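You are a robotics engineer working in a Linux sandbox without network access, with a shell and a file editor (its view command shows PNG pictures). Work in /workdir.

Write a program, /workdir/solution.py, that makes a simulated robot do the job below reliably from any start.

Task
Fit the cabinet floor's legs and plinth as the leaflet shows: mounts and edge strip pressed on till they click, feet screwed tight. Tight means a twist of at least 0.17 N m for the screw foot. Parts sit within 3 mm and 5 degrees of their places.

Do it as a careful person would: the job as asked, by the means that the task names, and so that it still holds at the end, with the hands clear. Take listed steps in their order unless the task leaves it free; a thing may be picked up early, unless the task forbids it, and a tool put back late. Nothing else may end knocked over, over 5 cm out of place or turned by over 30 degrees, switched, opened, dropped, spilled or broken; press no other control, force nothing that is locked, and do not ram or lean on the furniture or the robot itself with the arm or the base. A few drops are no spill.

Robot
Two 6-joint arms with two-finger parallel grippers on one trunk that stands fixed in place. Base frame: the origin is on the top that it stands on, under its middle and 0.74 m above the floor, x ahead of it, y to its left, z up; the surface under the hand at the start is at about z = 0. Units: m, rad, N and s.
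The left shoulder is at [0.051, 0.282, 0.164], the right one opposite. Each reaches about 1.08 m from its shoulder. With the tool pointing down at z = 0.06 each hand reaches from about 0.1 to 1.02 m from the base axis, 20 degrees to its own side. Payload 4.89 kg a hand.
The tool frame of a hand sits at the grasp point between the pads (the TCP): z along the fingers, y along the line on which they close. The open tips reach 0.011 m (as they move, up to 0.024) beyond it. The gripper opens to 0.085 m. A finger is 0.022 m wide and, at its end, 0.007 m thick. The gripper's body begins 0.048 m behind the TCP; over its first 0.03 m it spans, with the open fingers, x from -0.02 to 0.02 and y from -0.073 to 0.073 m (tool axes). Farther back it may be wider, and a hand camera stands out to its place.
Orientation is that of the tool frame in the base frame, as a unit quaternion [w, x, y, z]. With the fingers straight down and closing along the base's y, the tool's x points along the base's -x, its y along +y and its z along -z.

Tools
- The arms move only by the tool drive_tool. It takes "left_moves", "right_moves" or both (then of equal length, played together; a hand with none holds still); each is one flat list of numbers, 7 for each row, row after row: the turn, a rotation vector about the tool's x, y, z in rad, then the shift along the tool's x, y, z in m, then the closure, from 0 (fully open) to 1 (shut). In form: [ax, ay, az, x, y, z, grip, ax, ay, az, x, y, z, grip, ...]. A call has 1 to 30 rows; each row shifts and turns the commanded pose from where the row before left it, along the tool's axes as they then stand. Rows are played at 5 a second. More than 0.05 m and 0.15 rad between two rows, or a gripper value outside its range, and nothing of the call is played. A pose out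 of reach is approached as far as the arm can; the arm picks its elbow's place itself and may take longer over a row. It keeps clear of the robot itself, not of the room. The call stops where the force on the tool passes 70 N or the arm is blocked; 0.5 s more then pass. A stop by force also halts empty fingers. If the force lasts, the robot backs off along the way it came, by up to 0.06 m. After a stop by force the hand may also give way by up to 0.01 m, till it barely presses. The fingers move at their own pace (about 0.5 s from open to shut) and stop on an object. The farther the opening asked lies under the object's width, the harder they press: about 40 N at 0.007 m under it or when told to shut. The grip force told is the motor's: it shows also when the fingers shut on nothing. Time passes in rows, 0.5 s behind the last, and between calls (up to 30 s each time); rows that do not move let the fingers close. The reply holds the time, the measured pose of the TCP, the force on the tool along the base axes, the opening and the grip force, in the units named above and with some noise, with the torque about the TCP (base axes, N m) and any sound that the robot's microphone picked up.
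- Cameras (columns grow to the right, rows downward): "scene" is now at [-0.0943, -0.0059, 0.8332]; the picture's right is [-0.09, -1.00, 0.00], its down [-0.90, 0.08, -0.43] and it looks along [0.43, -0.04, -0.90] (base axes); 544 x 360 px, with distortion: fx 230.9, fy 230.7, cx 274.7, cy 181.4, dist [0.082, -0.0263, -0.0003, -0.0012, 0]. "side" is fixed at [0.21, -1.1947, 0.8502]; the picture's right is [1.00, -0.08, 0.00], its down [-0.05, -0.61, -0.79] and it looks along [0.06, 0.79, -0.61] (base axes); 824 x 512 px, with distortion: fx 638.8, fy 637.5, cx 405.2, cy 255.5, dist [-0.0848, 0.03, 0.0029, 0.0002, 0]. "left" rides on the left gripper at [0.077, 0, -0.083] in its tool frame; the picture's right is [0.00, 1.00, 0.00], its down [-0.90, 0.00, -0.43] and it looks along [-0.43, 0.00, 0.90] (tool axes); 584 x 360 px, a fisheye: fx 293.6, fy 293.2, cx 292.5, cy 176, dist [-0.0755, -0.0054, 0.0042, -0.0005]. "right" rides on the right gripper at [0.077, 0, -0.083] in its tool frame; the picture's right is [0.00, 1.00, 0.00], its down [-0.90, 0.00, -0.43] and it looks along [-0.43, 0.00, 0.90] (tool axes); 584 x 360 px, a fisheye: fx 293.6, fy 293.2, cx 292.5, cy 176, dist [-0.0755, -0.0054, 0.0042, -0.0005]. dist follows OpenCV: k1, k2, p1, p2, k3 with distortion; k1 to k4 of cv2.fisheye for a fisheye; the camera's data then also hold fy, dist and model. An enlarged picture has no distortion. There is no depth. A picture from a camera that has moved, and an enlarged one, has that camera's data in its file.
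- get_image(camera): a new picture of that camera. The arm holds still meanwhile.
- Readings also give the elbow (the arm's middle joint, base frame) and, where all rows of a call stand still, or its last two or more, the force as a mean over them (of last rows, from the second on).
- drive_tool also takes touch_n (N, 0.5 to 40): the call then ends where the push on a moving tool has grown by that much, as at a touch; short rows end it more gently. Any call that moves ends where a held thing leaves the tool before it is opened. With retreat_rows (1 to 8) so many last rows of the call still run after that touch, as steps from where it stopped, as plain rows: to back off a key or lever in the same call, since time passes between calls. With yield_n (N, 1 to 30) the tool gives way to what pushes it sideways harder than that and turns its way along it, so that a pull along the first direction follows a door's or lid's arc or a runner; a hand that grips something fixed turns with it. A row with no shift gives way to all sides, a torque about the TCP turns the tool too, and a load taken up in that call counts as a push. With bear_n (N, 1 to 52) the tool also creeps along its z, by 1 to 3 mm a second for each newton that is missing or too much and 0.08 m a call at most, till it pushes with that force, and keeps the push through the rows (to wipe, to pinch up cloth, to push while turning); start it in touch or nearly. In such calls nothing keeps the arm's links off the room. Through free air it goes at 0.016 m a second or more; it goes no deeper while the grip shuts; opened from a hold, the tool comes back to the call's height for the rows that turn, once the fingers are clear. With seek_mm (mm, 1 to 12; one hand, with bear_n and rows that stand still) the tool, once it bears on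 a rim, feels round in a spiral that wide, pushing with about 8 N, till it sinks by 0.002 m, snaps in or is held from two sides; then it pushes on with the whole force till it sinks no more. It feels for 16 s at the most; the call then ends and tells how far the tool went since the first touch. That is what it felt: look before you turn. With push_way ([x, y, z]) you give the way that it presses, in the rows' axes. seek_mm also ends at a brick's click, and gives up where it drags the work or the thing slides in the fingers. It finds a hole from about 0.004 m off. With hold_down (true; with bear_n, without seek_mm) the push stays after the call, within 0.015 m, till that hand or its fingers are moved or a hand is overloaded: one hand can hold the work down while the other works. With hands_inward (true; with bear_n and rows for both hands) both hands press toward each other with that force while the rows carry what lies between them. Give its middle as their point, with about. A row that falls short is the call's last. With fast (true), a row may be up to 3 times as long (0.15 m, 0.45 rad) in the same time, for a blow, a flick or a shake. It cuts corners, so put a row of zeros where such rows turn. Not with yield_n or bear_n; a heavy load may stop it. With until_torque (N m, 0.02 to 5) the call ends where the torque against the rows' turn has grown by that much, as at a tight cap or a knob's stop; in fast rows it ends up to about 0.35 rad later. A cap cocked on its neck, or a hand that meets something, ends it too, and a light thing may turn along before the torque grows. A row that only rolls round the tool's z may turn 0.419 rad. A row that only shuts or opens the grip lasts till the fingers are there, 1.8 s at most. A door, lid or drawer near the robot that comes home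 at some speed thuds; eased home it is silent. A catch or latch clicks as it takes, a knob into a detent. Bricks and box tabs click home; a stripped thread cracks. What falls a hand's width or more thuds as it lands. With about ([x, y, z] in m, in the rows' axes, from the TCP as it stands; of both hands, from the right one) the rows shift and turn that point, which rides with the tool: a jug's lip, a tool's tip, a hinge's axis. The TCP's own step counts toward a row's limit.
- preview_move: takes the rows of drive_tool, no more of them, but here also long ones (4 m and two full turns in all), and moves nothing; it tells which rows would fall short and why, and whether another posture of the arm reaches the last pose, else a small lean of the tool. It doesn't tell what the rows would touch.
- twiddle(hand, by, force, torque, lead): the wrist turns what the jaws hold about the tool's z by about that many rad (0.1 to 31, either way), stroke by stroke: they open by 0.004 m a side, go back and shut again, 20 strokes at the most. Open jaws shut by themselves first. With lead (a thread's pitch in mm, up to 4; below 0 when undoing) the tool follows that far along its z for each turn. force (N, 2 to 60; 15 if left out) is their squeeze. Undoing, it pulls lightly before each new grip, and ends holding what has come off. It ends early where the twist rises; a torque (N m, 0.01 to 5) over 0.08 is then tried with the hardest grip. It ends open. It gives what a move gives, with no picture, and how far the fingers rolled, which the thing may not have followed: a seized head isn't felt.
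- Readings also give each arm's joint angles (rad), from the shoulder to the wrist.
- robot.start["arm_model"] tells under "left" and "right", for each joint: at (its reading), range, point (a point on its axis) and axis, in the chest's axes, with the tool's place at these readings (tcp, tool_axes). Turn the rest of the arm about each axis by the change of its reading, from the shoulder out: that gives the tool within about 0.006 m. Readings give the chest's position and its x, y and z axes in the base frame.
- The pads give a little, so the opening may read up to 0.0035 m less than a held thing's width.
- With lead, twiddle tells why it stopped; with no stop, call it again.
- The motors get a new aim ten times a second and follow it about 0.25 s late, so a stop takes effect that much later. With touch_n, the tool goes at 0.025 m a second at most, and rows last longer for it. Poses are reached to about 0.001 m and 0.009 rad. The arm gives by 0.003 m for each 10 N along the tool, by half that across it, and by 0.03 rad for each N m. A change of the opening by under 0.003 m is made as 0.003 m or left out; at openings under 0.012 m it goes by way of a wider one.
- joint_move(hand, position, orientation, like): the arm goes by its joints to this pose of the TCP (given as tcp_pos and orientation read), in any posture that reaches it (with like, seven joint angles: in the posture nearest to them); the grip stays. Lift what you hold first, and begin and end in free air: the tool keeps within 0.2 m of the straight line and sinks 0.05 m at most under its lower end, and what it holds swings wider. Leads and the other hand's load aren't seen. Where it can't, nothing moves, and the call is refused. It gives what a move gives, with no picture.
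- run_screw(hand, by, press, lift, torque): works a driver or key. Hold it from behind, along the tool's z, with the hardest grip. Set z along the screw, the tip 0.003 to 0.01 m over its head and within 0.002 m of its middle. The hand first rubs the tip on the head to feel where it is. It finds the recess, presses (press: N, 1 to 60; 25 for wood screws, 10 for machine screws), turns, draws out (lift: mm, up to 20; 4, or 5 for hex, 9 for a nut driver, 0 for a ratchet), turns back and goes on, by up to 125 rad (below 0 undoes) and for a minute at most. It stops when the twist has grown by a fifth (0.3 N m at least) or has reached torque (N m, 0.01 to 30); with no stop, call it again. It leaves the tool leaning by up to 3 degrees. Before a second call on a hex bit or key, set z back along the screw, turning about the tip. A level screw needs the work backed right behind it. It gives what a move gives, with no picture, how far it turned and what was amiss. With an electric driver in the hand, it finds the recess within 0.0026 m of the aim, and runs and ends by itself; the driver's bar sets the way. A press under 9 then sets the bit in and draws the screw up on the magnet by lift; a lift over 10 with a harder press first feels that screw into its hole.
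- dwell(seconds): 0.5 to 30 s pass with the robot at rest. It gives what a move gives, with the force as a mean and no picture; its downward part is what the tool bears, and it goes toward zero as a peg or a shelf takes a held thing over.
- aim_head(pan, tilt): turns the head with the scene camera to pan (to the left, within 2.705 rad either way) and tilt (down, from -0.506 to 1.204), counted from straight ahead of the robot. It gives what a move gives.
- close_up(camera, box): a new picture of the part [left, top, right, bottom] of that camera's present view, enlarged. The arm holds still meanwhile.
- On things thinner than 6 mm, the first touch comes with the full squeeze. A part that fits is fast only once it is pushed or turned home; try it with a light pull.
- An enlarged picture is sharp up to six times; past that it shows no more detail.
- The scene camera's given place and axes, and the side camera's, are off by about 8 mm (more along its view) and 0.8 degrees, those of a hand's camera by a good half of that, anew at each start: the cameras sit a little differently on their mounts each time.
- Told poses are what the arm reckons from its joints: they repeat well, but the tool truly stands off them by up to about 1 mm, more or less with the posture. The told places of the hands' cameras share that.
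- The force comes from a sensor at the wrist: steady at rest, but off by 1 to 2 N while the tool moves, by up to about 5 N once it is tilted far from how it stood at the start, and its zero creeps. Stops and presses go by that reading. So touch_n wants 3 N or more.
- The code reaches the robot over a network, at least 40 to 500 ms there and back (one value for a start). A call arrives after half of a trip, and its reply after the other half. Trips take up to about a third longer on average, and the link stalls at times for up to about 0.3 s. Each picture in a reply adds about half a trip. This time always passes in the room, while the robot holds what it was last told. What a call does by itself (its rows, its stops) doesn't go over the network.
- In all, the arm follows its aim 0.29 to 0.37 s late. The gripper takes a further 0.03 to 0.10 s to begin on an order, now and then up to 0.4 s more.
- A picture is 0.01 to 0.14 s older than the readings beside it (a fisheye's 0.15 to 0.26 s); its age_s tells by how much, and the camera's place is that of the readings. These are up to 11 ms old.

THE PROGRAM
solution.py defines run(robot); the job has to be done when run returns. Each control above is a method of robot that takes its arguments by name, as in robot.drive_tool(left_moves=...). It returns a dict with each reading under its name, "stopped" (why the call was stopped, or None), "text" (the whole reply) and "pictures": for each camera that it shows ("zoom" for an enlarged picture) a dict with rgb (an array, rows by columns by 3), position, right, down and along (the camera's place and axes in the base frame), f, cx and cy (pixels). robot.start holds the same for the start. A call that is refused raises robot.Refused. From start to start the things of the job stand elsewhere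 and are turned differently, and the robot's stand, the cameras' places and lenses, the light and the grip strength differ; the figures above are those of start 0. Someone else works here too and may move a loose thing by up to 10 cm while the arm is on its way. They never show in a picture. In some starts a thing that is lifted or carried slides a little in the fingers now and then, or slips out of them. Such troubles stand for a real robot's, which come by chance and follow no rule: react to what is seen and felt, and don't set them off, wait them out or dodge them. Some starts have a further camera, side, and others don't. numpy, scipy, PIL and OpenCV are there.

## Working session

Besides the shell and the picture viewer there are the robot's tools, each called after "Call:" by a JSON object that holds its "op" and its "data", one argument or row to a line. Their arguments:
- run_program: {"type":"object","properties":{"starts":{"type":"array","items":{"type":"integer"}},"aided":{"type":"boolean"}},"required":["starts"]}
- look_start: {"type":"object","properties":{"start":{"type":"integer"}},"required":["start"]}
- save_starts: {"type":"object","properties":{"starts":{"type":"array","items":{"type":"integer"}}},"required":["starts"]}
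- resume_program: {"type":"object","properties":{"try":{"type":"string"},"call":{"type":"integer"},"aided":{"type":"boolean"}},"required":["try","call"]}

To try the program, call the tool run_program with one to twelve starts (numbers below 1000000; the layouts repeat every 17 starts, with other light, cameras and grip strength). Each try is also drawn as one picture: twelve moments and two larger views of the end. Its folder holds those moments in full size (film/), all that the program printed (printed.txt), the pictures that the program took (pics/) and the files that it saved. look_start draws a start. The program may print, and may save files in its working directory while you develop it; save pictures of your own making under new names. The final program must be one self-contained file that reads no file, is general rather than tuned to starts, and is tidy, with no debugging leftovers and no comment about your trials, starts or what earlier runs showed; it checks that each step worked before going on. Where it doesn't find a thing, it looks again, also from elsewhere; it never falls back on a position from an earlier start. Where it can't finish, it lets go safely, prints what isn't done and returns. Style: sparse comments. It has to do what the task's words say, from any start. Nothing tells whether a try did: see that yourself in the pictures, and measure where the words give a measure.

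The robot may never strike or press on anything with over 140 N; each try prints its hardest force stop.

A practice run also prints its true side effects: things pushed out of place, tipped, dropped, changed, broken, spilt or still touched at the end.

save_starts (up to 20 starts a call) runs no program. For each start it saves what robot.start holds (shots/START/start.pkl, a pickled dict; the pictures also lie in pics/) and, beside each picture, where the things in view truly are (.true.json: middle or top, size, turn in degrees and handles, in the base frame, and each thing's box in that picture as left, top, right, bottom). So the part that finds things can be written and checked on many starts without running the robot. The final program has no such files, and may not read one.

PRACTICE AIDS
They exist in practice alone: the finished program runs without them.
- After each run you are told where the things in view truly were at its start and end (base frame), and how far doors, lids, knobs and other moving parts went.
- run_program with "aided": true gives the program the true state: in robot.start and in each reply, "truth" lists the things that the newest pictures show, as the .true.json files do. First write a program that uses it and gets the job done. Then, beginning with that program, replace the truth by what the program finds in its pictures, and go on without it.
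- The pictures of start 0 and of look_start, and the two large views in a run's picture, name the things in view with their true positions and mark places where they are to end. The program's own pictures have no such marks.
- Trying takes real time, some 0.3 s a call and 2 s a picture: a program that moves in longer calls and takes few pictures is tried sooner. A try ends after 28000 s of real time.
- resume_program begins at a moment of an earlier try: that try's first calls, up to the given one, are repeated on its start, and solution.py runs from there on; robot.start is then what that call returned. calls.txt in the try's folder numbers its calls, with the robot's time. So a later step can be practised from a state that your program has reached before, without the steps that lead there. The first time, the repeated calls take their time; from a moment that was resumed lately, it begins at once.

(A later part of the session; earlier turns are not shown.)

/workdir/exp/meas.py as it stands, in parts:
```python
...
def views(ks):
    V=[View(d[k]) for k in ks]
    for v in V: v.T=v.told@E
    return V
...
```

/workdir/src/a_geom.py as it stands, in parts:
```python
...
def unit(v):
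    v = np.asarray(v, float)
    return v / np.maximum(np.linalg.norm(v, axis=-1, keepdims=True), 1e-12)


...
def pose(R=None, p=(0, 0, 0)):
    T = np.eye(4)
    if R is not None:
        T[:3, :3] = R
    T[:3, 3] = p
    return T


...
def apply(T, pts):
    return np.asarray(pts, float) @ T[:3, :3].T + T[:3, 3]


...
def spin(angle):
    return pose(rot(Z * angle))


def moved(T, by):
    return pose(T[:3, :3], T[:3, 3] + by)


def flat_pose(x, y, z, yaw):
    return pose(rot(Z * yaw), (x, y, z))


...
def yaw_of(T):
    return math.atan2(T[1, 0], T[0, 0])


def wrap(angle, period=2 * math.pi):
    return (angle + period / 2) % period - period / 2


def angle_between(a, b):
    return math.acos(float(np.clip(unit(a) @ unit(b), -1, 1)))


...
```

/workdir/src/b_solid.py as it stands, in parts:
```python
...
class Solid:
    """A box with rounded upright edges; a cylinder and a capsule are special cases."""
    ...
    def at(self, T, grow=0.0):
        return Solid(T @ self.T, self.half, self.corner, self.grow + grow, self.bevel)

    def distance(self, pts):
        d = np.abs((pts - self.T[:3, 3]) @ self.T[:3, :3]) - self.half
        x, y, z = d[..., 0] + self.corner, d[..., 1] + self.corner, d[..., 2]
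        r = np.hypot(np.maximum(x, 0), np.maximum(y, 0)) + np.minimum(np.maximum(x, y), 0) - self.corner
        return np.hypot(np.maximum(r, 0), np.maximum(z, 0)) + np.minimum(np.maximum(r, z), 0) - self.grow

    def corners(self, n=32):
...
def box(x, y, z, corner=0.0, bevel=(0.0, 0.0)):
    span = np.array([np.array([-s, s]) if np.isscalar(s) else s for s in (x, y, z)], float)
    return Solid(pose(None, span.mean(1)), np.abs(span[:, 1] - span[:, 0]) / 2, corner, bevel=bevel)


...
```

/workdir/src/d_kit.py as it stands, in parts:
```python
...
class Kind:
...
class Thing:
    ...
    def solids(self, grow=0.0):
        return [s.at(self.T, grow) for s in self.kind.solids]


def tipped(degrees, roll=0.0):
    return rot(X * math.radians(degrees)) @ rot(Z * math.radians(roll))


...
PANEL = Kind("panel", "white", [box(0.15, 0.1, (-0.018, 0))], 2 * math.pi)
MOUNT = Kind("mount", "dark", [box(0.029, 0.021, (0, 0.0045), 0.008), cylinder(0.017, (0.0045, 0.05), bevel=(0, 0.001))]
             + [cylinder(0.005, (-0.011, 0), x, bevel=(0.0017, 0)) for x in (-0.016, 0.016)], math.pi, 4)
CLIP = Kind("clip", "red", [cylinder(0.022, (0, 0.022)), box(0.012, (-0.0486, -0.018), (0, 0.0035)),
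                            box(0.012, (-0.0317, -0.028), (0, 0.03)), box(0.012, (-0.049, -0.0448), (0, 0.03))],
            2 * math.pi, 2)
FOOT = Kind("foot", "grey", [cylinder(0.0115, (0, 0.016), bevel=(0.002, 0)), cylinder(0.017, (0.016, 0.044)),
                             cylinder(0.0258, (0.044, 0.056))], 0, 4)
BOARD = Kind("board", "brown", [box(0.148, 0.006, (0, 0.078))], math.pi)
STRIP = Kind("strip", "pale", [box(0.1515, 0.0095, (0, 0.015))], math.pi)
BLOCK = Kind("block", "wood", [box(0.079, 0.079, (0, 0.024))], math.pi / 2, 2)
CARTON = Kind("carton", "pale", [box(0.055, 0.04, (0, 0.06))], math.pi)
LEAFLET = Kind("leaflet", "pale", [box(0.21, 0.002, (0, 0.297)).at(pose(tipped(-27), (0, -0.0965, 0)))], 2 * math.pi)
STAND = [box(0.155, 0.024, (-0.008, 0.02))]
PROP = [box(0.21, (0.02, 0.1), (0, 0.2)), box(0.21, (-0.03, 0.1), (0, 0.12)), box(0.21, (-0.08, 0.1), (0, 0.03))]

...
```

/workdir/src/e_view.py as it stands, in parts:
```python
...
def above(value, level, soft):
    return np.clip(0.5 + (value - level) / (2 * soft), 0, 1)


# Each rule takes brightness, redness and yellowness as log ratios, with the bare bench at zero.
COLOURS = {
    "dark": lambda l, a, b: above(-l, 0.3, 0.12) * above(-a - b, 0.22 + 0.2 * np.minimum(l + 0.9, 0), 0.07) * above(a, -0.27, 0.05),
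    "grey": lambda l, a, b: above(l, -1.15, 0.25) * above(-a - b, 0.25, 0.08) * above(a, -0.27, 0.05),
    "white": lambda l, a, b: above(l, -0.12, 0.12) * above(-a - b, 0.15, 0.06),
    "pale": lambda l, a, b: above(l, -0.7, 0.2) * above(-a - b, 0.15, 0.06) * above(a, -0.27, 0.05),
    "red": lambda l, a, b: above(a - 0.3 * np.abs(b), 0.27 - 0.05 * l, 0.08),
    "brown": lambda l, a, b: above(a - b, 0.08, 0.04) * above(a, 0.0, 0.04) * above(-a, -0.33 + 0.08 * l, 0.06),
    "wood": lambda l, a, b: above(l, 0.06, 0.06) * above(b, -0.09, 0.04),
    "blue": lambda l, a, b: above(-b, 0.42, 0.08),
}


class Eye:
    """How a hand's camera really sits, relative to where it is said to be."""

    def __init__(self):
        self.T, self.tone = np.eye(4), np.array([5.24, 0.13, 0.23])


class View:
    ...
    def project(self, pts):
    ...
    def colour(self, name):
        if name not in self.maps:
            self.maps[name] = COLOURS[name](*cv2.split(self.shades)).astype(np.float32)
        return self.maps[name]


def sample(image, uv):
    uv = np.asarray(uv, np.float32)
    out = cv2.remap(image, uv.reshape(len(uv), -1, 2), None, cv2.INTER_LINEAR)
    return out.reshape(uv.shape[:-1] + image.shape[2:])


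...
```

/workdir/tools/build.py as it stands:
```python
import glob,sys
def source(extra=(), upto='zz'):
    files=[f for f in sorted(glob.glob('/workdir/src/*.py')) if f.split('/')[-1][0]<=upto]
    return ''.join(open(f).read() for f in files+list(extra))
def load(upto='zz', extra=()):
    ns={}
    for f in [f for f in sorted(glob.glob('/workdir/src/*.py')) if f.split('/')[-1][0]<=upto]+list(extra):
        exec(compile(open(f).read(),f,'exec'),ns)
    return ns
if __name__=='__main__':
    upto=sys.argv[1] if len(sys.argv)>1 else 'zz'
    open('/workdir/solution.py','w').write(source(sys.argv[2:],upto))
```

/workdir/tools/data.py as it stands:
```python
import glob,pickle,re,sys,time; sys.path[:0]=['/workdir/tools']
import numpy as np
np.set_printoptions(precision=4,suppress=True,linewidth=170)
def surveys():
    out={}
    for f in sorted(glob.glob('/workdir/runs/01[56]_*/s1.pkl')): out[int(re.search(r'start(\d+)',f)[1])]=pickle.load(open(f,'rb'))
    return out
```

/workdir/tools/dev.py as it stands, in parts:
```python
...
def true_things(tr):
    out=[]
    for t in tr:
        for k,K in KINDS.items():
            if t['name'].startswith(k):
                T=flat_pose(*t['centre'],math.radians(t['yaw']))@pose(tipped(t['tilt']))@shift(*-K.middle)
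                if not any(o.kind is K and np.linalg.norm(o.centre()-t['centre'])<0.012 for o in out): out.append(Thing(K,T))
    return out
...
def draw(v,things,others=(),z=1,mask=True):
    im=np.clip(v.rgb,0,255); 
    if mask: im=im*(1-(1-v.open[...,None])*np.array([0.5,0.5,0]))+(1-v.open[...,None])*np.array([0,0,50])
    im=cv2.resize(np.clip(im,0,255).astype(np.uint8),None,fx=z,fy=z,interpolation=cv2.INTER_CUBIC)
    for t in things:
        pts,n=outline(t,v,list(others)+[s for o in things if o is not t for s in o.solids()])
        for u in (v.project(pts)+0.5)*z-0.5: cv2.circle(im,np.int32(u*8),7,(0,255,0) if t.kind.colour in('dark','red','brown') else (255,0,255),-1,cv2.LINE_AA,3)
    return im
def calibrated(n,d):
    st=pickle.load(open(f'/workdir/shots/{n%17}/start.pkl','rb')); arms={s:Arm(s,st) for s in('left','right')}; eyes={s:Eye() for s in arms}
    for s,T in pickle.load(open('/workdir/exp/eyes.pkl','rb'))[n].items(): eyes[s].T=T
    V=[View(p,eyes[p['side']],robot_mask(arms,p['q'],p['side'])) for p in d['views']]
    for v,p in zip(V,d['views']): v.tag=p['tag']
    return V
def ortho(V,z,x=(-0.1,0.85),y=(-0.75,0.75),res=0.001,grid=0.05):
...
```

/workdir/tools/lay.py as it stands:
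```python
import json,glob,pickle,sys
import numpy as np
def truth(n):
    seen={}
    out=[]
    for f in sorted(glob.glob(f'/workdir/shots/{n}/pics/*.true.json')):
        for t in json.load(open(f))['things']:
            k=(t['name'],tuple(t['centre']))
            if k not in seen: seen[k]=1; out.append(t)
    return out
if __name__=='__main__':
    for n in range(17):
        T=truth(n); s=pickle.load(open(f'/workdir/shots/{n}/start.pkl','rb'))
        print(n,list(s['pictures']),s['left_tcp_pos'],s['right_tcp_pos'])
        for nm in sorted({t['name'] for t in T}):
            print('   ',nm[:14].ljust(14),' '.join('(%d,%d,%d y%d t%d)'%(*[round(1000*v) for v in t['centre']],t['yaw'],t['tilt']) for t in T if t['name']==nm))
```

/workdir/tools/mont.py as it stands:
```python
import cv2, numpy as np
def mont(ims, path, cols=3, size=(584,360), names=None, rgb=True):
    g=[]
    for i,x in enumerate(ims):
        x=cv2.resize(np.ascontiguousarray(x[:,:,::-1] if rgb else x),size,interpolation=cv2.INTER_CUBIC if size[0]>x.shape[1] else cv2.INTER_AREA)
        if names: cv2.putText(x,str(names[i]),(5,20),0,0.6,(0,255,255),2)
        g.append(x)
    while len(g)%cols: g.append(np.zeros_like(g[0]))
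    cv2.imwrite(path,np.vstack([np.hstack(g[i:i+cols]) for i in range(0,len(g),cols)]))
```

View /workdir/v/a.png

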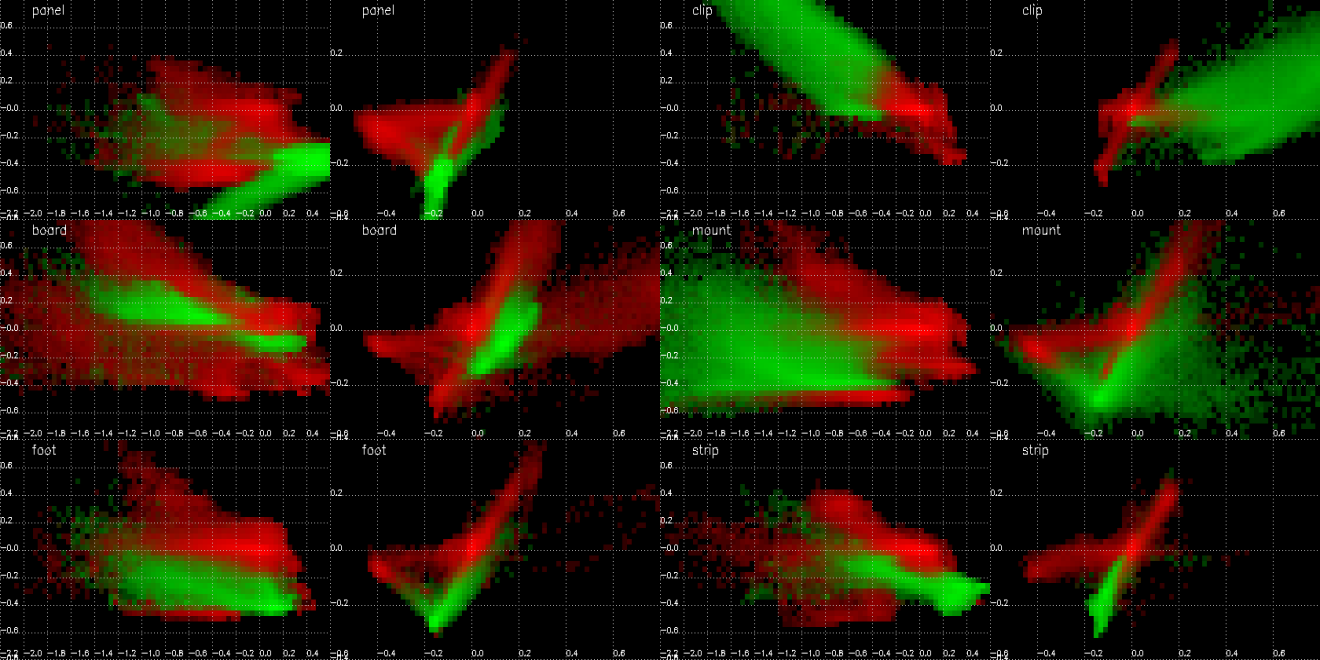

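```bash
cd /workdir && python - <<'EOF'
s=open('src/e_view.py').read()
old=s[s.index('COLOURS = {'):s.index('class Eye')]
new='''COLOURS = {
    "bench": lambda l, a, b: above(-np.abs(a), -0.08, 0.02) * above(-np.abs(b), -0.1, 0.02),
    "dark": lambda l, a, b: above(-1.22 * np.exp(l) - a - b, -0.58, 0.08) * above(a - b, -0.12, 0.05),
    "grey": lambda l, a, b: above(-b - 0.05 * l, 0.1, 0.035) * above(a - b, -0.08, 0.04) * above(l, -1.2, 0.2),
    "white": lambda l, a, b: above(l, -0.12, 0.12) * above(-a - b, 0.15, 0.06),
    "red": lambda l, a, b: above(a, 0.22, 0.07) * above(a - b, 0.14, 0.04),
    "brown": lambda l, a, b: above(a - b, 0.07, 0.03) * above(a, -0.02, 0.03) * above(-a, -0.28 + 0.08 * l, 0.06),
    "wood": lambda l, a, b: above(l, 0.06, 0.06) * above(b, -0.09, 0.04),
    "blue": lambda l, a, b: above(-b, 0.42, 0.08),
}


'''
open('src/e_view.py','w').write(s.replace(old,new))
s=open('src/d_kit.py').read().replace('"pale"','"grey"'); open('src/d_kit.py','w').write(s)
EOF
cat > src/g_find.py <<'EOF'


# ---------------------------------------------------------------- finding things by their silhouettes

def level_grid(centre, cell, half):
    x, y = np.meshgrid(*(np.arange(-n, n + 1) * cell for n in half))
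    return np.add(centre, np.dstack([x, y, 0 * x]))


def find_bench(views):
    """The part of the plane z = 0 that the bench covers."""
    grid = level_grid((0.35, 0, 0), 0.01, (65, 100))
    seen = shown = 0
    for view in views:
        uv = view.project(grid)
        clear = sample(view.open, uv)
        seen, shown = seen + clear, shown + clear * sample(view.colour("bench"), uv)
    pts = grid[cv2.erode(np.uint8(shown > 0.6 * seen + 0.1), None, iterations=3) > 0]
    centre, size, angle = cv2.minAreaRect(np.float32(pts[:, :2]))
    return Solid(flat_pose(*centre, 0, math.radians(angle)), (size[0] / 2 + 0.03, size[1] / 2 + 0.03, 1))


class Layers:
    """What the views show of one colour, laid on a level grid through the height of a kind of thing."""

    def __init__(self, kind, views, bench, known, centre, span):
        self.kind, self.cell = kind, min(0.001 + kind.radius / 50, 0.006) * (2 if np.max(span) > 0.3 else 1)
        self.centre = np.array([*centre[:2], apply(kind.rests[0], kind.middle)[2]])
        self.half, self.span = int((1.4 * kind.radius + 0.012) / self.cell), np.int32(np.broadcast_to(span, 2) / self.cell)
        grid = level_grid(self.centre, self.cell, self.span + self.half)
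        known = [t for t in known if t.kind is not BLOCK and (t.kind is not PANEL or kind.colour not in ("dark", "red"))]
        self.layers = []
        for view in views:
            camera, uv = view.T[:3, 3], view.project(grid)
            far, height = np.linalg.norm(grid - camera, axis=2), camera[2] - self.centre[2]
            weight = sample(view.open, uv) * above(height / far, 0.5, 0.1) * 0.4 / far
            if height > self.centre[2] + 0.05 and weight.max() > 0.1:
                weight *= bench.distance(camera + (grid - camera) * camera[2] / height) < 0
                weight = np.float32(weight * (cv2.dilate(self.shadow(known, camera, far.shape), None) == 0))
                self.layers.append((camera, weight, weight * sample(view.colour(kind.colour), uv)))
        self.layers = sorted(self.layers, key=lambda layer: -layer[1].sum())[:4 if np.max(span) < 0.3 else None]

    def shadow(self, things, camera, shape):
        mask = np.zeros(shape, np.uint8)
        for thing in things:
            for pts in thing.kind.corners:
                p = apply(thing.T, pts) - camera
                p = camera + p * ((self.centre[2] - camera[2]) / np.minimum(p[:, 2:], -0.03))
                p = (p - self.centre)[:, :2] / self.cell + (shape[1] // 2, shape[0] // 2)
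                cv2.fillConvexPoly(mask, cv2.convexHull(np.int32(p * 16)), 1, cv2.LINE_8, 4)
        return mask

    def merge(self):
        weight, shown = (sum(layer[k] for layer in self.layers) for k in (1, 2))
        seen = np.minimum(weight / 0.5, 1)
        self.layers = [(self.centre + 100 * Z, seen, seen * (shown / (weight + 1e-6)) ** 2)]

    def overlap(self, T):
        """For each shift of the pose over the grid, how well the silhouettes cover the colour, from 0 to 1."""
        thing, size = Thing(self.kind, moved(T, self.centre * (1, 1, 0))), 2 * self.half + 1
        both = either = least = 0
        for camera, weight, shown in self.layers:
            mask = np.float32(self.shadow([thing], camera, (size, size)))
            rim = cv2.dilate(mask, None, iterations=int((0.008 + self.kind.radius / 20) / self.cell))
            mask = (mask + cv2.erode(mask, None)) / 2
            both = both + cv2.matchTemplate(shown, mask, cv2.TM_CCORR)
            either = either + cv2.matchTemplate(weight, mask, cv2.TM_CCORR) + cv2.matchTemplate(shown, rim - mask, cv2.TM_CCORR)
            least += 0.6 * mask.sum() / len(self.layers)
        return both / np.maximum(either, least + 1)

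    def best(self, poses):
        """The score and pose of the best match among the poses and all their shifts."""
        scores = np.array([self.overlap(T) for T in poses])
        return self.pick(poses, scores)[:2]

    def pick(self, poses, scores):
        k, row, col = np.unravel_index(scores.argmax(), scores.shape)
        x, y = self.centre[:2] + ((col, row) - self.span) * self.cell
        return scores.max(), moved(poses[k], (x, y, 0)), row, col


def turned(kind, rest, arc):
    """The rest at headings so close that the thing's ends move by arc from one to the next."""
    period = kind.period if abs(rest[2, 2]) > 0.999 else 2 * math.pi
    n = max(1, round(period * kind.radius / arc))
    return [spin(period * k / n) @ rest for k in range(n)]


def spots(kind, views, bench, known, count):
    """Likely poses of a kind of thing anywhere on the bench, the best first."""
    layers = Layers(kind, views, bench, known, (0.36, 0), (0.46, 0.8))
    if not layers.layers:
        return []
    layers.merge()
    poses = turned(kind, kind.rests[0], 0.04 if kind.radius < 0.1 or kind is LEAFLET else 0.012)
    scores, out = np.array([layers.overlap(T) for T in poses]), []
    while len(out) < count + 3:
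        score, T, row, col = layers.pick(poses, scores)
        if score < 0.12:
            break
        out.append(T)
        n = int(min(1.1 * kind.radius, 0.1) / layers.cell)
        scores[:, max(0, row - n):row + n, max(0, col - n):col + n] = 0
    return out


def facing_views(thing, views, most=5):
    ways = [view.T[:3, 3] - thing.centre() for view in views]
    near = sorted(range(len(views)), key=lambda k: np.linalg.norm(ways[k]))
    return [views[k] for k in near if unit(ways[k])[2] > 0.4][:most + 3]


def identify(kind, views, bench, known, T):
    """The thing that best explains the pictures near a likely pose, with a score from 0 to 1."""
    look = lambda T, span: Layers(kind, views, bench, known, apply(T, kind.middle), span)
    layers = look(T, 0.012 + kind.radius / 5)
    if not layers.layers:
        return 0.0, Thing(kind, T)
    if kind.radius < 0.05:
        trials = sorted((layers.best(turned(kind, rest, 0.012)) for rest in kind.rests), key=lambda t: -t[0])
        trials = [t for t in trials[:3] if t[0] > trials[0][0] - 0.12]
    else:
        for step in (0.15, 0.05, 0.02) if kind is LEAFLET else (0.04, 0.015):
            trials = [layers.best([spin(yaw_of(T) + k * step) @ kind.rests[0] for k in range(-3, 4)])]
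            T = trials[0][1]
            layers = look(T, 0.03)
    out = []
    for score, T in trials:
        thing = Thing(kind, T)
        if score > 0.3 and kind not in (LEAFLET, CARTON):
            spread = [0.15, 0.15, 0.2, 0.005, 0.005, 0.004] if kind in (MOUNT, FOOT) else [0.02, 0.02, 0.15, 0.005, 0.005, 0.002]
            counts = fit([thing], facing_views(thing, views), [s for t in known for s in t.solids()], spread, 0.006).sum(0)
            score = look(thing.T, 0).best([moved(thing.T, thing.centre() * (-1, -1, 0))])[0] if counts[0] else 0.0
            score = 0.6 * score + 0.4 * counts[1] / (counts[0] + 5)
        out.append((score, thing))
    return max(out, key=lambda t: t[0])


def find(kind, views, bench, known, count):
    """Up to count things of a kind that are not among the known ones."""
    found = []
    trials = [identify(kind, views, bench, known, T) for T in spots(kind, views, bench, known, count)]
    for score, thing in sorted(trials, key=lambda t: -t[0]):
        thing.score = score
        if score > 0.3 and all(np.linalg.norm(thing.centre() - t.centre()) > min(kind.radius, 0.1) for t in found):
            found.append(thing)
    return found[:count + 1]
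EOF
cat > exp/t3.py <<'EOF'
import sys; sys.path[:0]=['tools']
from dev import *
D=surveys()
for n in (map(int,sys.argv[1:]) if sys.argv[1:] else D):
    d=D[n]; V=calibrated(n,d); V=[v for v in V if v.tag=='survey']; TH=true_things(d['truth']); known=[]; bench=find_bench(V); t=time.time(); o=[]
    for kind in (PANEL,BOARD,LEAFLET,BLOCK,STRIP,MOUNT,CLIP,FOOT,CARTON):
        F=find(kind,V,bench,known,kind.count); known+=F[:kind.count]; o.append('|'+kind.name[:3])
        for k,th in enumerate(F):
            tr=[u for u in TH if u.kind is kind]; o.append(('~' if k>=kind.count else '')+'%d'%(100*th.score))
            if tr:
                u=min(tr,key=lambda u:np.linalg.norm(u.centre()-th.centre())); e=np.linalg.norm(u.centre()-th.centre())*1000; a=np.degrees(angle_between(u.T[:3,2],th.T[:3,2]))
                if kind.period: a=max(a,abs(np.degrees(wrap(angle_between(u.T[:3,0],th.T[:3,0]),math.pi if kind is not CLIP else 7))))
                o[-1]+='' if e<3.5 and a<6 else (':%d/%d'%(e,a) if e<30 else ':X')
            else:
                for u in [u for u in d['truth'] if kind.name in u['name']][:1]: o[-1]+=':(%d,%d,%d)'%(*(th.centre()-u['centre'])[:2]*1000,np.degrees(wrap(yaw_of(th.T)-np.radians(u['yaw']),kind.period)))
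    print(n,'%.0fs'%(time.time()-t),' '.join(o),flush=True)
    mont([draw(V[i],known,mask=False) for i in range(6)],'v/a.png',2)
EOF
export OMP_NUM_THREADS=1; (python exp/t3.py 0 6 9 18 19 20 21 > /tmp/o1 2>&1 &  python exp/t3.py 22 24 25 27 28 29 30 31 > /tmp/o2 2>&1; wait); cat /tmp/o1 /tmp/o2
```

```text
0 20s |pan 95 ~56:X |boa 82 ~46:X |lea 93:(-26,3,0) ~47:(-109,-69,-166) |blo 84 75 ~37 |str 55:X ~48:X |mou 90 88 86 85 |cli 78 78 |foo 89 88 88 85 ~65:X |car 87:(-54,659,-84) ~73:(-83,316,89)
6 20s |pan 94 ~56:X |boa 80 |lea 92:(-25,1,1) |blo 80 74 ~41 |str 69 ~56:X |mou 86 82 81:1/11 74:2/87 |cli 79 76 |foo 89 87 82 77:2/84 ~59:X |car 86:(-66,401,-89) ~86:(-36,739,-86)
9 18s |pan 95 ~56:X |boa 83 |lea 91:(-25,-5,0) ~75:(82,66,-93) |blo 81 74 ~45 |str 83 ~60:X |mou 87 85 80 73 |cli 77 75:3/1 |foo 86 85 84 77:2/27 ~60:X |car 85 ~74
18 19s |pan 95 ~59:X |boa 84 ~49:X |lea 91:(-21,1,0) ~47:(-104,-64,-166) |blo 79 75 ~42 |str 84 ~40:X |mou 88 88 88 85 |cli 78 77 |foo 86 85 84 83 ~57:X |car 67:(22,1296,7) ~64:(-78,1321,-81)
19 18s |pan 95 ~54:X |boa 76 ~63:X |lea 92:(-23,-1,0) ~73:(84,-114,99) |blo 81 76 ~48 |str 76:X ~53:X |mou 89 87 84 76 |cli 78 77 |foo 89 89 88 66:X ~62:X |car 87 ~47
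20 18s |pan 95 ~58:X |boa 84 |lea 92:(-24,0,0) ~74:(83,-42,93) |blo 81 73 ~36 |str 77 ~58:X |mou 90 85 84 79 |cli 78:3/1 75 |foo 90 90 84 81 ~63:X |car 88 ~79
21 18s |pan 95 ~57:X |boa 82 ~47:X |lea 93:(-25,-6,0) ~71:(82,143,-90) |blo 85 76 ~34 |str 73 ~49:X |mou 89 86 83 81:0/19 |cli 81 75 |foo 90 89 88 84 ~69:X |car 85:(-88,695,-78) ~61:(5,11,89)
22 20s |pan 96 ~55:X |boa 81 |lea 92:(-22,0,0) ~75:(85,35,-88) |blo 83 67 ~39 |str 81 ~65:X |mou 87 86 86 84 |cli 79 78 |foo 89 89 80 59:X ~58:X |car 87 ~59
24 20s |pan 93 ~57:X |boa 82 ~47:X |lea 92:(-22,2,0) |blo 80 72 ~39 |str 76 ~64:X |mou 89 88 83 75:6/13 ~31:X |cli 79 71 |foo 88 84 84 84 ~67:X |car 85
25 18s |pan 96 ~62:X |boa 81 ~50:X |lea 91:(-25,2,0) ~72:(34,183,-53) |blo 85 77 ~40 |str 63:X ~62:X |mou 89 87:1/15 87 87:0/14 |cli 80 79 |foo 89 88 85 82 ~64:X |car 77:(-31,741,17) ~47:(-36,430,-79)
27 19s |pan 95:4/0 ~59:X |boa 80:4/0 |lea 73:(-19,102,-5) ~68:(11,-6,134) |blo 82 77 ~41 |str 83 ~71:X |mou 88:6/0 83:6/0 83:6/0 82:6/1 |cli 75:6/2 75:6/1 |foo 90:4/0 85:4/0 85:6/1 81:5/0 ~60:X |car 85:(-111,359,7) ~60:(-31,302,12)
28 18s |pan 94 ~60:X |boa 82 ~47:X |lea 91:(-25,0,0) ~57:(-43,175,153) |blo 80 73 ~42 |str 78 ~53:X |mou 90 89 89 87 |cli 79 79 |foo 87 87 87 83 ~63:X |car 89 ~47
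29 17s |pan 95 ~53:X |boa 71:4/1 ~58:X |lea 93:(-28,4,0) ~74:(91,-158,80) |blo 72 70 ~38 |str 80:3/0 ~54:X |mou 85 85 84 82 ~43:X |cli 79 69:3/0 |foo 83 80 80 60:X ~57:X |car 85 ~47
30 18s |pan 94 ~61:X |boa 82 ~47:X |lea 91:(-28,0,0) ~68:(73,90,104) |blo 84 81 ~36 |str 79 ~51:X |mou 90 89 85 85 |cli 81 79 |foo 85 85 84:0/138 82:0/17 ~60:X |car 87:(-76,649,-80) ~43:(-88,299,-89)
31 18s |pan 93 ~66:X |boa 80 |lea 92:(-24,2,0) |blo 70 66 ~40 |str 74 ~55:X |mou 84 81 81 56:X ~54:X |cli 78 74:4/0 |foo 84 82 77:2/7 71:X ~59:X |car 76:(-71,714,-76) ~40:(-66,346,-43)
```

```bash
cd /workdir && cat >> tools/dev.py <<'EOF'
def plan_picture(V,things,bench=None,res=0.0025,x=(-0.1,0.85),y=(-0.85,0.85)):
    im=ortho(V,0.02,x,y,res,0); px=lambda p: np.int32(np.column_stack([(y[1]-p[:,1])/res,(x[1]-p[:,0])/res]))
    if bench is not None: cv2.polylines(im,[cv2.convexHull(px(bench.corners()))],True,(255,255,0))
    for t in things:
        for c in t.kind.corners: cv2.polylines(im,[cv2.convexHull(px(apply(t.T,c)))],True,(255,0,255))
        cv2.putText(im,t.kind.name[:2]+('%d'%(100*t.score) if hasattr(t,'score') else ''),px(t.centre()[None])[0]+(8,-8),0,0.4,(0,0,255))
    return im
EOF
cat > exp/t6.py <<'EOF'
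import sys; sys.path[:0]=['tools']
from dev import *
D=surveys(); ims=[]
for n in map(int,sys.argv[2:]):
    d=D[n]; V=calibrated(n,d); V=[v for v in V if v.tag=='survey']; known=[]; bench=find_bench(V); al=[]
    for kind in (PANEL,BOARD,LEAFLET,BLOCK,STRIP,MOUNT,CLIP,FOOT,CARTON):
        F=find(kind,V,bench,known,kind.count); known+=F[:kind.count]; al+=F if kind in(STRIP,FOOT,CARTON,MOUNT) else F[:kind.count]
    ims.append(plan_picture(V,al,bench))
mont(ims,sys.argv[1],len(ims),ims[0].shape[1::-1])
EOF
export OMP_NUM_THREADS=1; (python exp/t6.py /tmp/1.png 0 22 & python exp/t6.py /tmp/2.png 25 31; wait); python -c "
import cv2,numpy as np; cv2.imwrite('v/a.png',np.vstack([cv2.imread('/tmp/%d.png'%i) for i in(1,2)]))"
```

```text
(no output)
```

View /workdir/v/a.png

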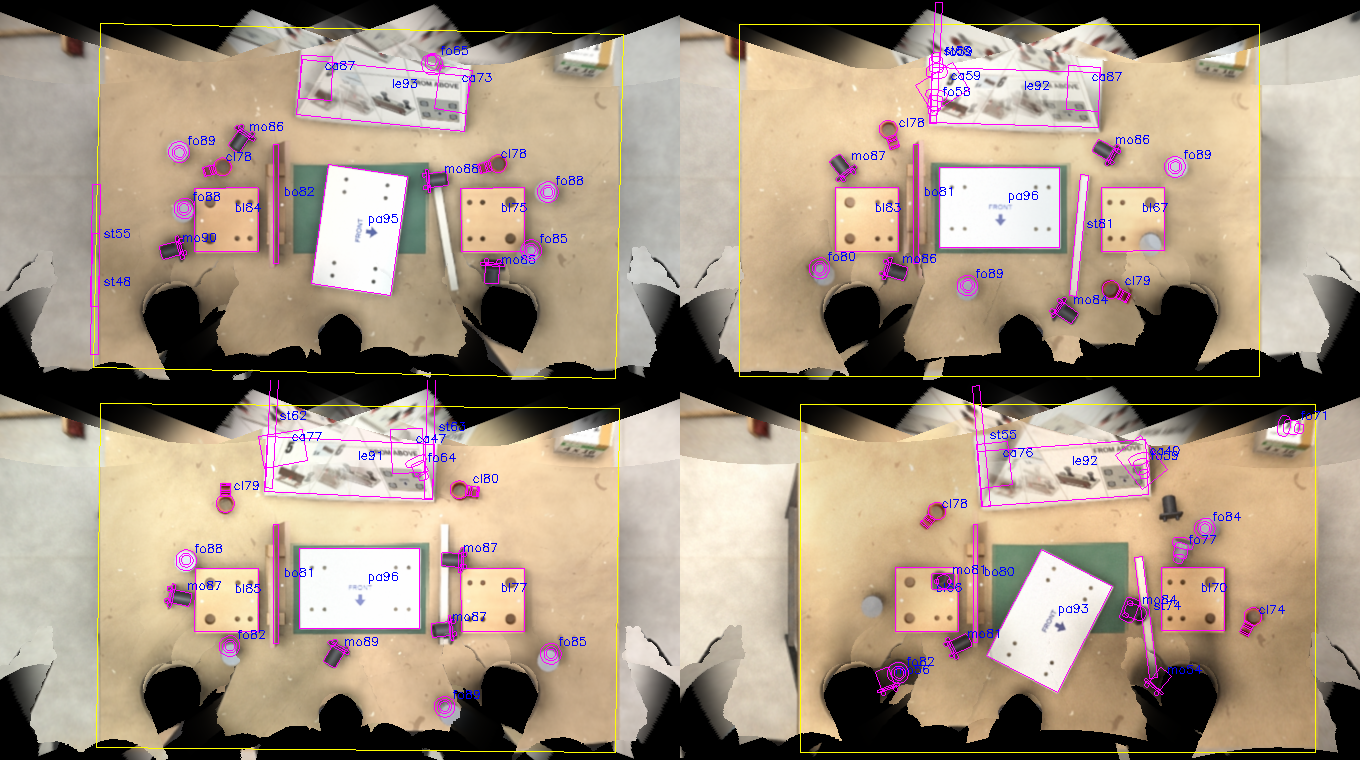

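```bash
cd /workdir && python - <<'EOF'
s=open('src/d_kit.py').read()
s=s.replace('''LEAFLET = Kind("leaflet", "grey", [box(0.21, 0.002, (0, 0.297)).at(pose(tipped(-27), (0, -0.0965, 0)))], 2 * math.pi)''',
'''LEAFLET = Kind("leaflet", "grey", [box(0.21, 0.002, (0, 0.297)).at(pose(tipped(-27), (0, -0.095, 0.001))),
                                   box(0.21, 0.0965, (0, 0.004))], 2 * math.pi)''')
s=s.replace('''PROP = [box(0.21, (0.02, 0.1), (0, 0.2)), box(0.21, (-0.03, 0.1), (0, 0.12)), box(0.21, (-0.08, 0.1), (0, 0.03))]''','''PROP = [box(0.21, (0.02, 0.1), (0, 0.22)), box(0.21, (-0.035, 0.1), (0, 0.11))]''')
open('src/d_kit.py','w').write(s)
s=open('src/g_find.py').read()
s=s.replace("(size[0] / 2 + 0.03, size[1] / 2 + 0.03, 1)","(size[0] / 2 + 0.015, size[1] / 2 + 0.015, 1)")
s=s.replace('''                weight = np.float32(weight * (cv2.dilate(self.shadow(known, camera, far.shape), None) == 0))''',
'''                for things, grow in (known, 0.002), ([t for t in known if t.kind in (LEAFLET, CARTON)], 0.015):
                    weight *= cv2.dilate(self.shadow(things, camera, far.shape), None, iterations=math.ceil(grow / self.cell)) == 0
                weight = np.float32(weight)''')
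s=s.replace("while len(out) < count + 3:","while len(out) < count + 6:")
old=s[s.index("    found = []\n    trials = [identify"):]
s=s.replace(old,'''    found = []
    for T in spots(kind, views, bench, known, count):
        sure = [t for t in found if t.score > 0.76]
        if len(sure) >= count:
            break
        score, thing = identify(kind, views, bench, known + sure, T)
        thing.score = score
        rivals = [t for t in found if np.linalg.norm(thing.centre() - t.centre()) < min(0.8 * kind.radius, 0.1)]
        if score > max([0.3] + [t.score for t in rivals]):
            found = [t for t in found if t not in rivals] + [thing]
    return sorted(found, key=lambda t: -t.score)[:count + 1]
''')
open('src/g_find.py','w').write(s)
EOF
sed -i 's/(PANEL,BOARD,LEAFLET,BLOCK,STRIP,MOUNT,CLIP,FOOT,CARTON)/(PANEL,BOARD,LEAFLET,BLOCK,MOUNT,STRIP,CLIP,FOOT,CARTON)/' exp/t3.py exp/t6.py
export OMP_NUM_THREADS=1; (python exp/t3.py 0 6 9 18 19 20 21 > /tmp/o1 2>&1 &  python exp/t3.py 22 24 25 27 28 29 30 31 > /tmp/o2 2>&1; wait); cat /tmp/o1 /tmp/o2
```

```text
0 22s |pan 95 |boa 82 |lea 87:(4,-2,179) |blo 84 75 ~38 |mou 90 88 86 85 |str 78 |cli 78 78 |foo 89 88 88 85 ~58:X |car 62:(-71,689,-54) ~52:(13,10,89)
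6 29s |pan 94 |boa 80 |lea 86:(5,1,-178) |blo 80 74 ~42 |mou 86 82 80:0/12 74:2/85 ~39:X |str 79 |cli 79 76 |foo 89 87 81 77:2/84 ~57:X |car 69:(-38,771,-72) ~58:(23,3,88)
9 28s |pan 95 |boa 83 |lea 93:(-1,0,0) |blo 81 74 ~48 |mou 87 85 80 73 |str 83 |cli 77 75:3/1 |foo 86 85 84 77:2/27 ~58:X |car 35
18 18s |pan 95 |boa 84 |lea 87:(3,1,179) |blo 79 75 ~43 |mou 88 88 88 85 |str 84 |cli 78 77 |foo 86 85 84 83 ~66:X |car 68:(-146,1239,-81) ~65:(15,1294,8)
19 18s |pan 95 |boa 76 |lea 87:(1,-1,179) |blo 81 76 |mou 89 87 84 76 |str 82 |cli 78 77 |foo 89 89 89 84 ~58:X |car 64 ~57
20 25s |pan 95 |boa 84 |lea 87:(0,0,-177) |blo 81 73 ~41 |mou 90 85 84 78 |str 79 |cli 78:3/1 75 |foo 90 90 84 81 ~56:X |car 61 ~54
21 23s |pan 95 |boa 82 |lea 87:(-1,0,179) |blo 85 76 |mou 89 86 84 82:0/20 |str 77 |cli 81 75 |foo 90 89 88 84 ~63:X |car 69:(-71,327,88) ~54:(-9,1,17)
22 21s |pan 96 |boa 81 |lea 88:(2,0,-179) |blo 83 67 ~39 |mou 87 86 86 84 |str 81 |cli 79 78 |foo 89 89 80 58:X ~58:X |car 75 ~41
24 24s |pan 93 |boa 82 |lea 86:(2,1,-179) |blo 80 72 ~42 |mou 89 88 85:0/23 83 |str 77 |cli 79 52 |foo 88 84 84 84 ~68:X |car 74 ~51
25 18s |pan 96 |boa 81 |lea 86:(-1,2,-179) |blo 85 77 |mou 89 87:1/15 87 87:0/14 |str 77 |cli 79 79 |foo 89 88 85 82 ~61:X |car 74:(-66,378,88) ~58:(-51,781,-72)
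27 27s |pan 95:4/0 |boa 80:4/0 |lea 86:(-1,0,-179) |blo 82 77 |mou 88:6/0 83:6/0 83:6/0 82:6/1 |str 83 |cli 75:6/2 75:6/1 |foo 90:4/0 85:6/1 81:5/0 59:X ~57:X |car 58:(-49,292,61) ~48:(-61,722,-72)
28 17s |pan 94 |boa 82 |lea 87:(-1,1,179) |blo 80 73 ~44 |mou 90 89 89 87 |str 78 |cli 79 79 |foo 88 87 87 83 ~57:X |car 64 ~47
29 29s |pan 95 |boa 71:4/1 ~58:X |lea 88:(2,4,-179) |blo 72 70 ~37 |mou 86 85 85 82 ~42:X |str 80:3/0 |cli 79 69:3/0 ~40:X |foo 83 80 80 54:X ~53:X |car 70 ~48
30 16s |pan 94 |boa 82 |lea 87:(2,0,-179) |blo 84 81 |mou 90 87 85 85 |str 80 |cli 81 79 |foo 85 85 84:0/138 82:0/17 ~58:X |car 59:(-83,684,-54) ~55:(-56,269,88)
31 30s |pan 93 |boa 80 |lea 86:(0,2,179) |blo 70 66 ~41 |mou 85 82 82 81 ~59:X |str 79 |cli 78 74:4/0 |foo 86 82 77:2/7 62:X ~57:X |car 58:(-86,742,-52) ~54:(-41,326,88)
```

```bash
cd /workdir && python - <<'EOF'
s=open('src/g_find.py').read()
s=s.replace('''            trials = [layers.best([spin(yaw_of(T) + k * step) @ kind.rests[0] for k in range(-3, 4)])]''','''            ends = (0, math.pi) if step > 0.1 else (0,)
            trials = [layers.best([spin(yaw_of(T) + k * step + end) @ kind.rests[0] for k in range(-3, 4) for end in ends])]''')
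open('src/g_find.py','w').write(s)
EOF
cat > exp/t7.py <<'EOF'
import sys; sys.path[:0]=['tools']
from dev import *
D=surveys(); ims=[]
for n in map(int,sys.argv[1:]):
    d=D[n]; V=calibrated(n,d); V=[v for v in V if v.tag=='survey']; bench=find_bench(V); TH=true_things(d['truth'])
    known=[t for t in TH if t.kind is not FOOT]+find(LEAFLET,V,bench,[],1)[:1]
    L=Layers(FOOT,V,bench,known,(0.36,0),(0.46,0.8)); L.merge(); sc=L.overlap(FOOT.rests[0]); h=L.half
    im=np.dstack([L.layers[0][2][h:-h,h:-h],sc,L.layers[0][1][h:-h,h:-h]*0.5])*255; im=np.ascontiguousarray(im.astype(np.uint8))
    for t in TH:
        if t.kind is FOOT: cv2.circle(im,np.int32((t.centre()[:2]-L.centre[:2])/L.cell+L.span),12,(255,255,255))
    ims.append(im.transpose(1,0,2)[::-1,::-1])
mont(ims,'v/a.png',2,(600,345))
EOF
python exp/t7.py 22 27 29 31
```

```text
(no output)
```

View /workdir/v/a.png

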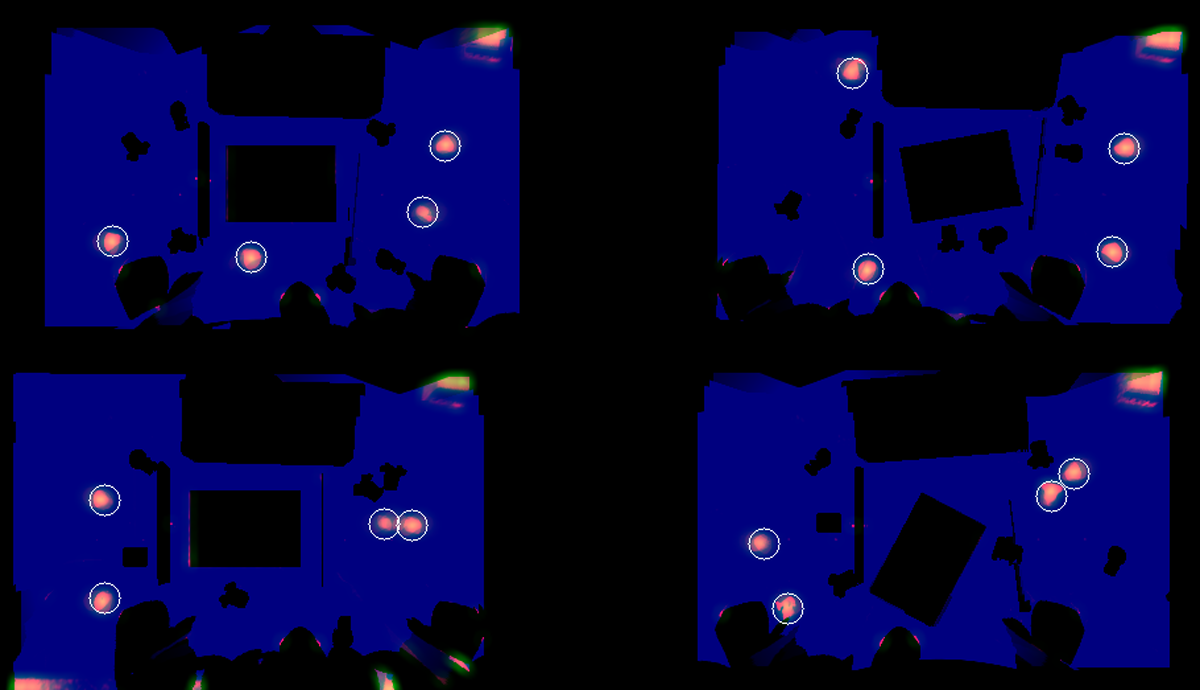

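```bash
cd /workdir
cat runs/00[5-9]*/printed.txt runs/01[0-2]*/printed.txt | grep -o "stopped[^|]*\|STOP.*" | sed 's/[0-9.-]\+/N/g' | cut -c1-170 | sort | uniq -c | sort -rn | head -20; cat exp/base0.py exp/e5.py; python -c "
import pickle
s=pickle.load(open('shots/3/start.pkl','rb')); print({k:v for k,v in s.items() if k.startswith('left')}); print({k:v for k,v in s['pictures']['left'].items() if k!='rgb'})"; head -c 1500 runs/008*/printed.txt
```

```text
      8 STOP stopped in row N (right hand): the force on the tool changed by as much as was asked; the commanded pose now lies on the row's line, as far along as the tool got
      6 stopped in row N (right hand): the force on the tool changed by as much as was asked; the commanded pose now lies on the row's line, as far along as the tool got
      1 stopped: the twist at the wrist rose to the torque asked for
      1 stopped: it has come off its thread and is still held
      1 stopped in row N (right hand): the torque grew by the amount asked; the commanded pose is now the measured one
      1 STOP stopped in row N (right hand): the torque grew by the amount asked; the commanded pose is now the measured one
import pickle
CAM = pose(np.column_stack([Y, [-0.9030, 0, -0.4297], [-0.4297, 0, 0.9030]]), (0.077, 0, -0.083))
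class H:
    def __init__(s, robot, side):
        s.robot, s.side, s.r, s.grip = robot, side, robot.start, 0.0
    @property
    def T(s):
        w,x,y,z = s.r[s.side+'_orientation']
        return pose(Rotation.from_quat([x,y,z,w]).as_matrix(), s.r[s.side+'_tcp_pos'])
    def play(s, Ts, grip=None, **kw):
        if grip is not None: s.grip = grip
        prev, rows = s.T, []
        for T in Ts:
            D = inv(prev) @ T
            rows.append([*rotvec(D[:3,:3]), *D[:3,3], s.grip]); prev = T
        for i in range(0, len(rows), 30):
            s.r = s.robot.drive_tool(**{s.side+'_moves':[float(v) for r in rows[i:i+30] for v in r]}, **kw)
            if s.r['stopped']: print('STOP', s.r['stopped']); break
        return s.r
    def go(s, T, **kw):
        return s.play(line(s.T, T), **kw)
    def view(s, target, dist, lean=0.0, az=0.0, yaw=0.0):
        along = -(math.cos(lean)*Z + math.sin(lean)*heading(az))
        C = pose(frame(along, heading(yaw)), np.array(target) - along*dist)
        s.go(C @ inv(CAM))
    def pic(s, zoom=1, at=(292,176)):
        if zoom == 1: r = s.robot.get_image(camera=s.side); return r['pictures'][s.side]
        w,h = 292/zoom, 180/zoom
        r = s.robot.close_up(camera=s.side, box=[int(at[0]-w),int(at[1]-h),int(at[0]+w),int(at[1]+h)]); return r['pictures']['zoom']
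def run(robot):
    R, L = H(robot,'right'), H(robot,'left')
    out={}
    L.go(pose(frame(-Z,heading(2.0)),(0.4,0.3,0.3)))
    L.go(pose(frame(-Z,heading(1.0)),(0.4,0.3,0.3)))
    L.view((0.37,-0.116,0.06),0.36,lean=1.15,az=1.75,yaw=0.18)
    def obs(n): out[n]=L.pic(5)
    obs('mount')
    R.grip=0.1
    R.go(moved(R.T,Z*0.1))
    F=flat_pose(0.369,-0.521,0,0); G=pose(frame(-Z,Y),(0,0,0.058))
    R.go(moved(F@G,Z*0.12)); R.go(moved(F@G,Z*0.03)); brief(R.go(F@G)); brief(R.play([R.T]*4,grip=1.0),tag='foot grip')
    R.go(moved(F@G,Z*0.12))
    S2=flat_pose(0.371,-0.117,0.021+0.034,1.5)
    R.go(moved(S2@G,Z*0.06)); R.go(moved(S2@G,Z*0.019)); R.play([moved(S2@G,Z*0.019)]*2); obs('above'); print('aim',(S2@G)[:3,3])
    brief(R.play(line(R.T,moved(S2@G,Z*0.0),0.001),touch_n=3),tag='foot down'); obs('touch')
    brief(R.play([R.T]*6,bear_n=5),tag='bear')
    for k in range(5):
        T=R.T
        for j in range(2):
            brief(R.play([R.T@spin(0.25*i) for i in range(1,9)],bear_n=4,until_torque=0.25),tag='turn')
            if R.r['stopped']: break
        obs('t%d'%k)
        if R.r['stopped']: break
        R.play([R.T]*3,grip=0.25); R.play([R.T@spin(-0.4*i) for i in range(1,11)]); brief(R.play([R.T]*3,grip=1.0),tag='regrip')
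    brief(R.play([R.T]*3))
    brief(R.play([R.T]*3,grip=0.25))
    R.go(moved(R.T,Z*0.1)); obs('end')
    pickle.dump(out, open('e5.pkl','wb'))
{'left_tcp_pos': [0.5607, 0.0178, 0.2489], 'left_orientation': [0.0, -0.001, 1.0, 0.0], 'left_force': [0.0, 0.0, 0.0], 'left_torque': [0.0, 0.0, 0.0], 'left_finger_gap': 0.0853, 'left_grip_force': 0.0, 'left_joint angles': [0.466, 0.344, 0.0, 1.415, 1.758, 1.571, 0.468], 'left_elbow': [0.185, 0.349, 0.5641]}
{'position': array([0.483 , 0.0173, 0.3328]), 'right': array([-7.e-04,  1.e+00, -1.e-04]), 'down': array([9.031e-01, 7.000e-04, 4.296e-01]), 'along': array([ 4.296e-01,  1.000e-04, -9.031e-01]), 'f': 293.6, 'cx': 292.5, 'cy': 176.0, 'fy': 293.2, 'dist': array([-0.0755, -0.0054,  0.0042, -0.0005]), 'model': 'fisheye', 'age_s': 0.236}
 time: 110.7 | tcp_pos: [0.3685, -0.5204, 0.0575] | force: [0.9, -0.4, 0.1] | torque: [0.03, 0.15, 0.03] | finger_gap: 0.0764 | grip_force: 0.1
foot grip time: 113.0 | tcp_pos: [0.3685, -0.5206, 0.0579] | force: [0.1, 0.1, 3.1] | mean force: [0.31, -0.06, 2.15] | torque: [0.03, 0.1, 0.0] | finger_gap: 0.0516 | grip_force: 40.4
aim [ 0.371 -0.117  0.113]
STOP stopped in row 9 (right hand): the force on the tool changed by as much as was asked; the commanded pose now lies on the row's line, as far along as the tool got
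foot down time: 124.6 | tcp_pos: [0.3716, -0.1174, 0.125] | force: [0.6, 0.0, 1.0] | torque: [0.0, 0.02, -0.03] | finger_gap: 0.0516 | grip_force: 39.2 | stopped in row 9 (right hand): the force on the tool changed by as much as was asked; the commanded pose now lies on the row's line, as far along as the tool got
bear time: 127.5 | tcp_pos: [0.3716, -0.1174, 0.125] | force: [0.0, 0.0, 4.0] | mean force: [-0.03, -0.16, 3.93] | torque: [-0.02, 0.06, -0.04] | finger_gap: 0.0512 | grip_force: 39.3
turn time: 130.1 | tcp_pos: [0.3718, -0.1174, 0.1241] | force: [0.2, -0.4, 2.8] | torque: [0.03, 0.05, 0.06] | finger_gap: 0.0512 | grip_force: 39.9
turn time: 132.9 | tcp_pos: [0.3713, -0.1174, 0.1226] | force: [0.3, -0.3, 3.5] | torque: [-0.07, 0.11, 0.03] | finger_gap: 0.0512 | grip_force: 39.7
regrip time: 140.2 | tcp_pos: [0.3718, -0.1175, 0.122] | force: [1.3, 0.3, 0.1] | mean force: [0.78, 0.24, 0.27] | torque: [-0.06, -0.05, 0.0] | finger_gap: 0.0516 | grip_force: 
```

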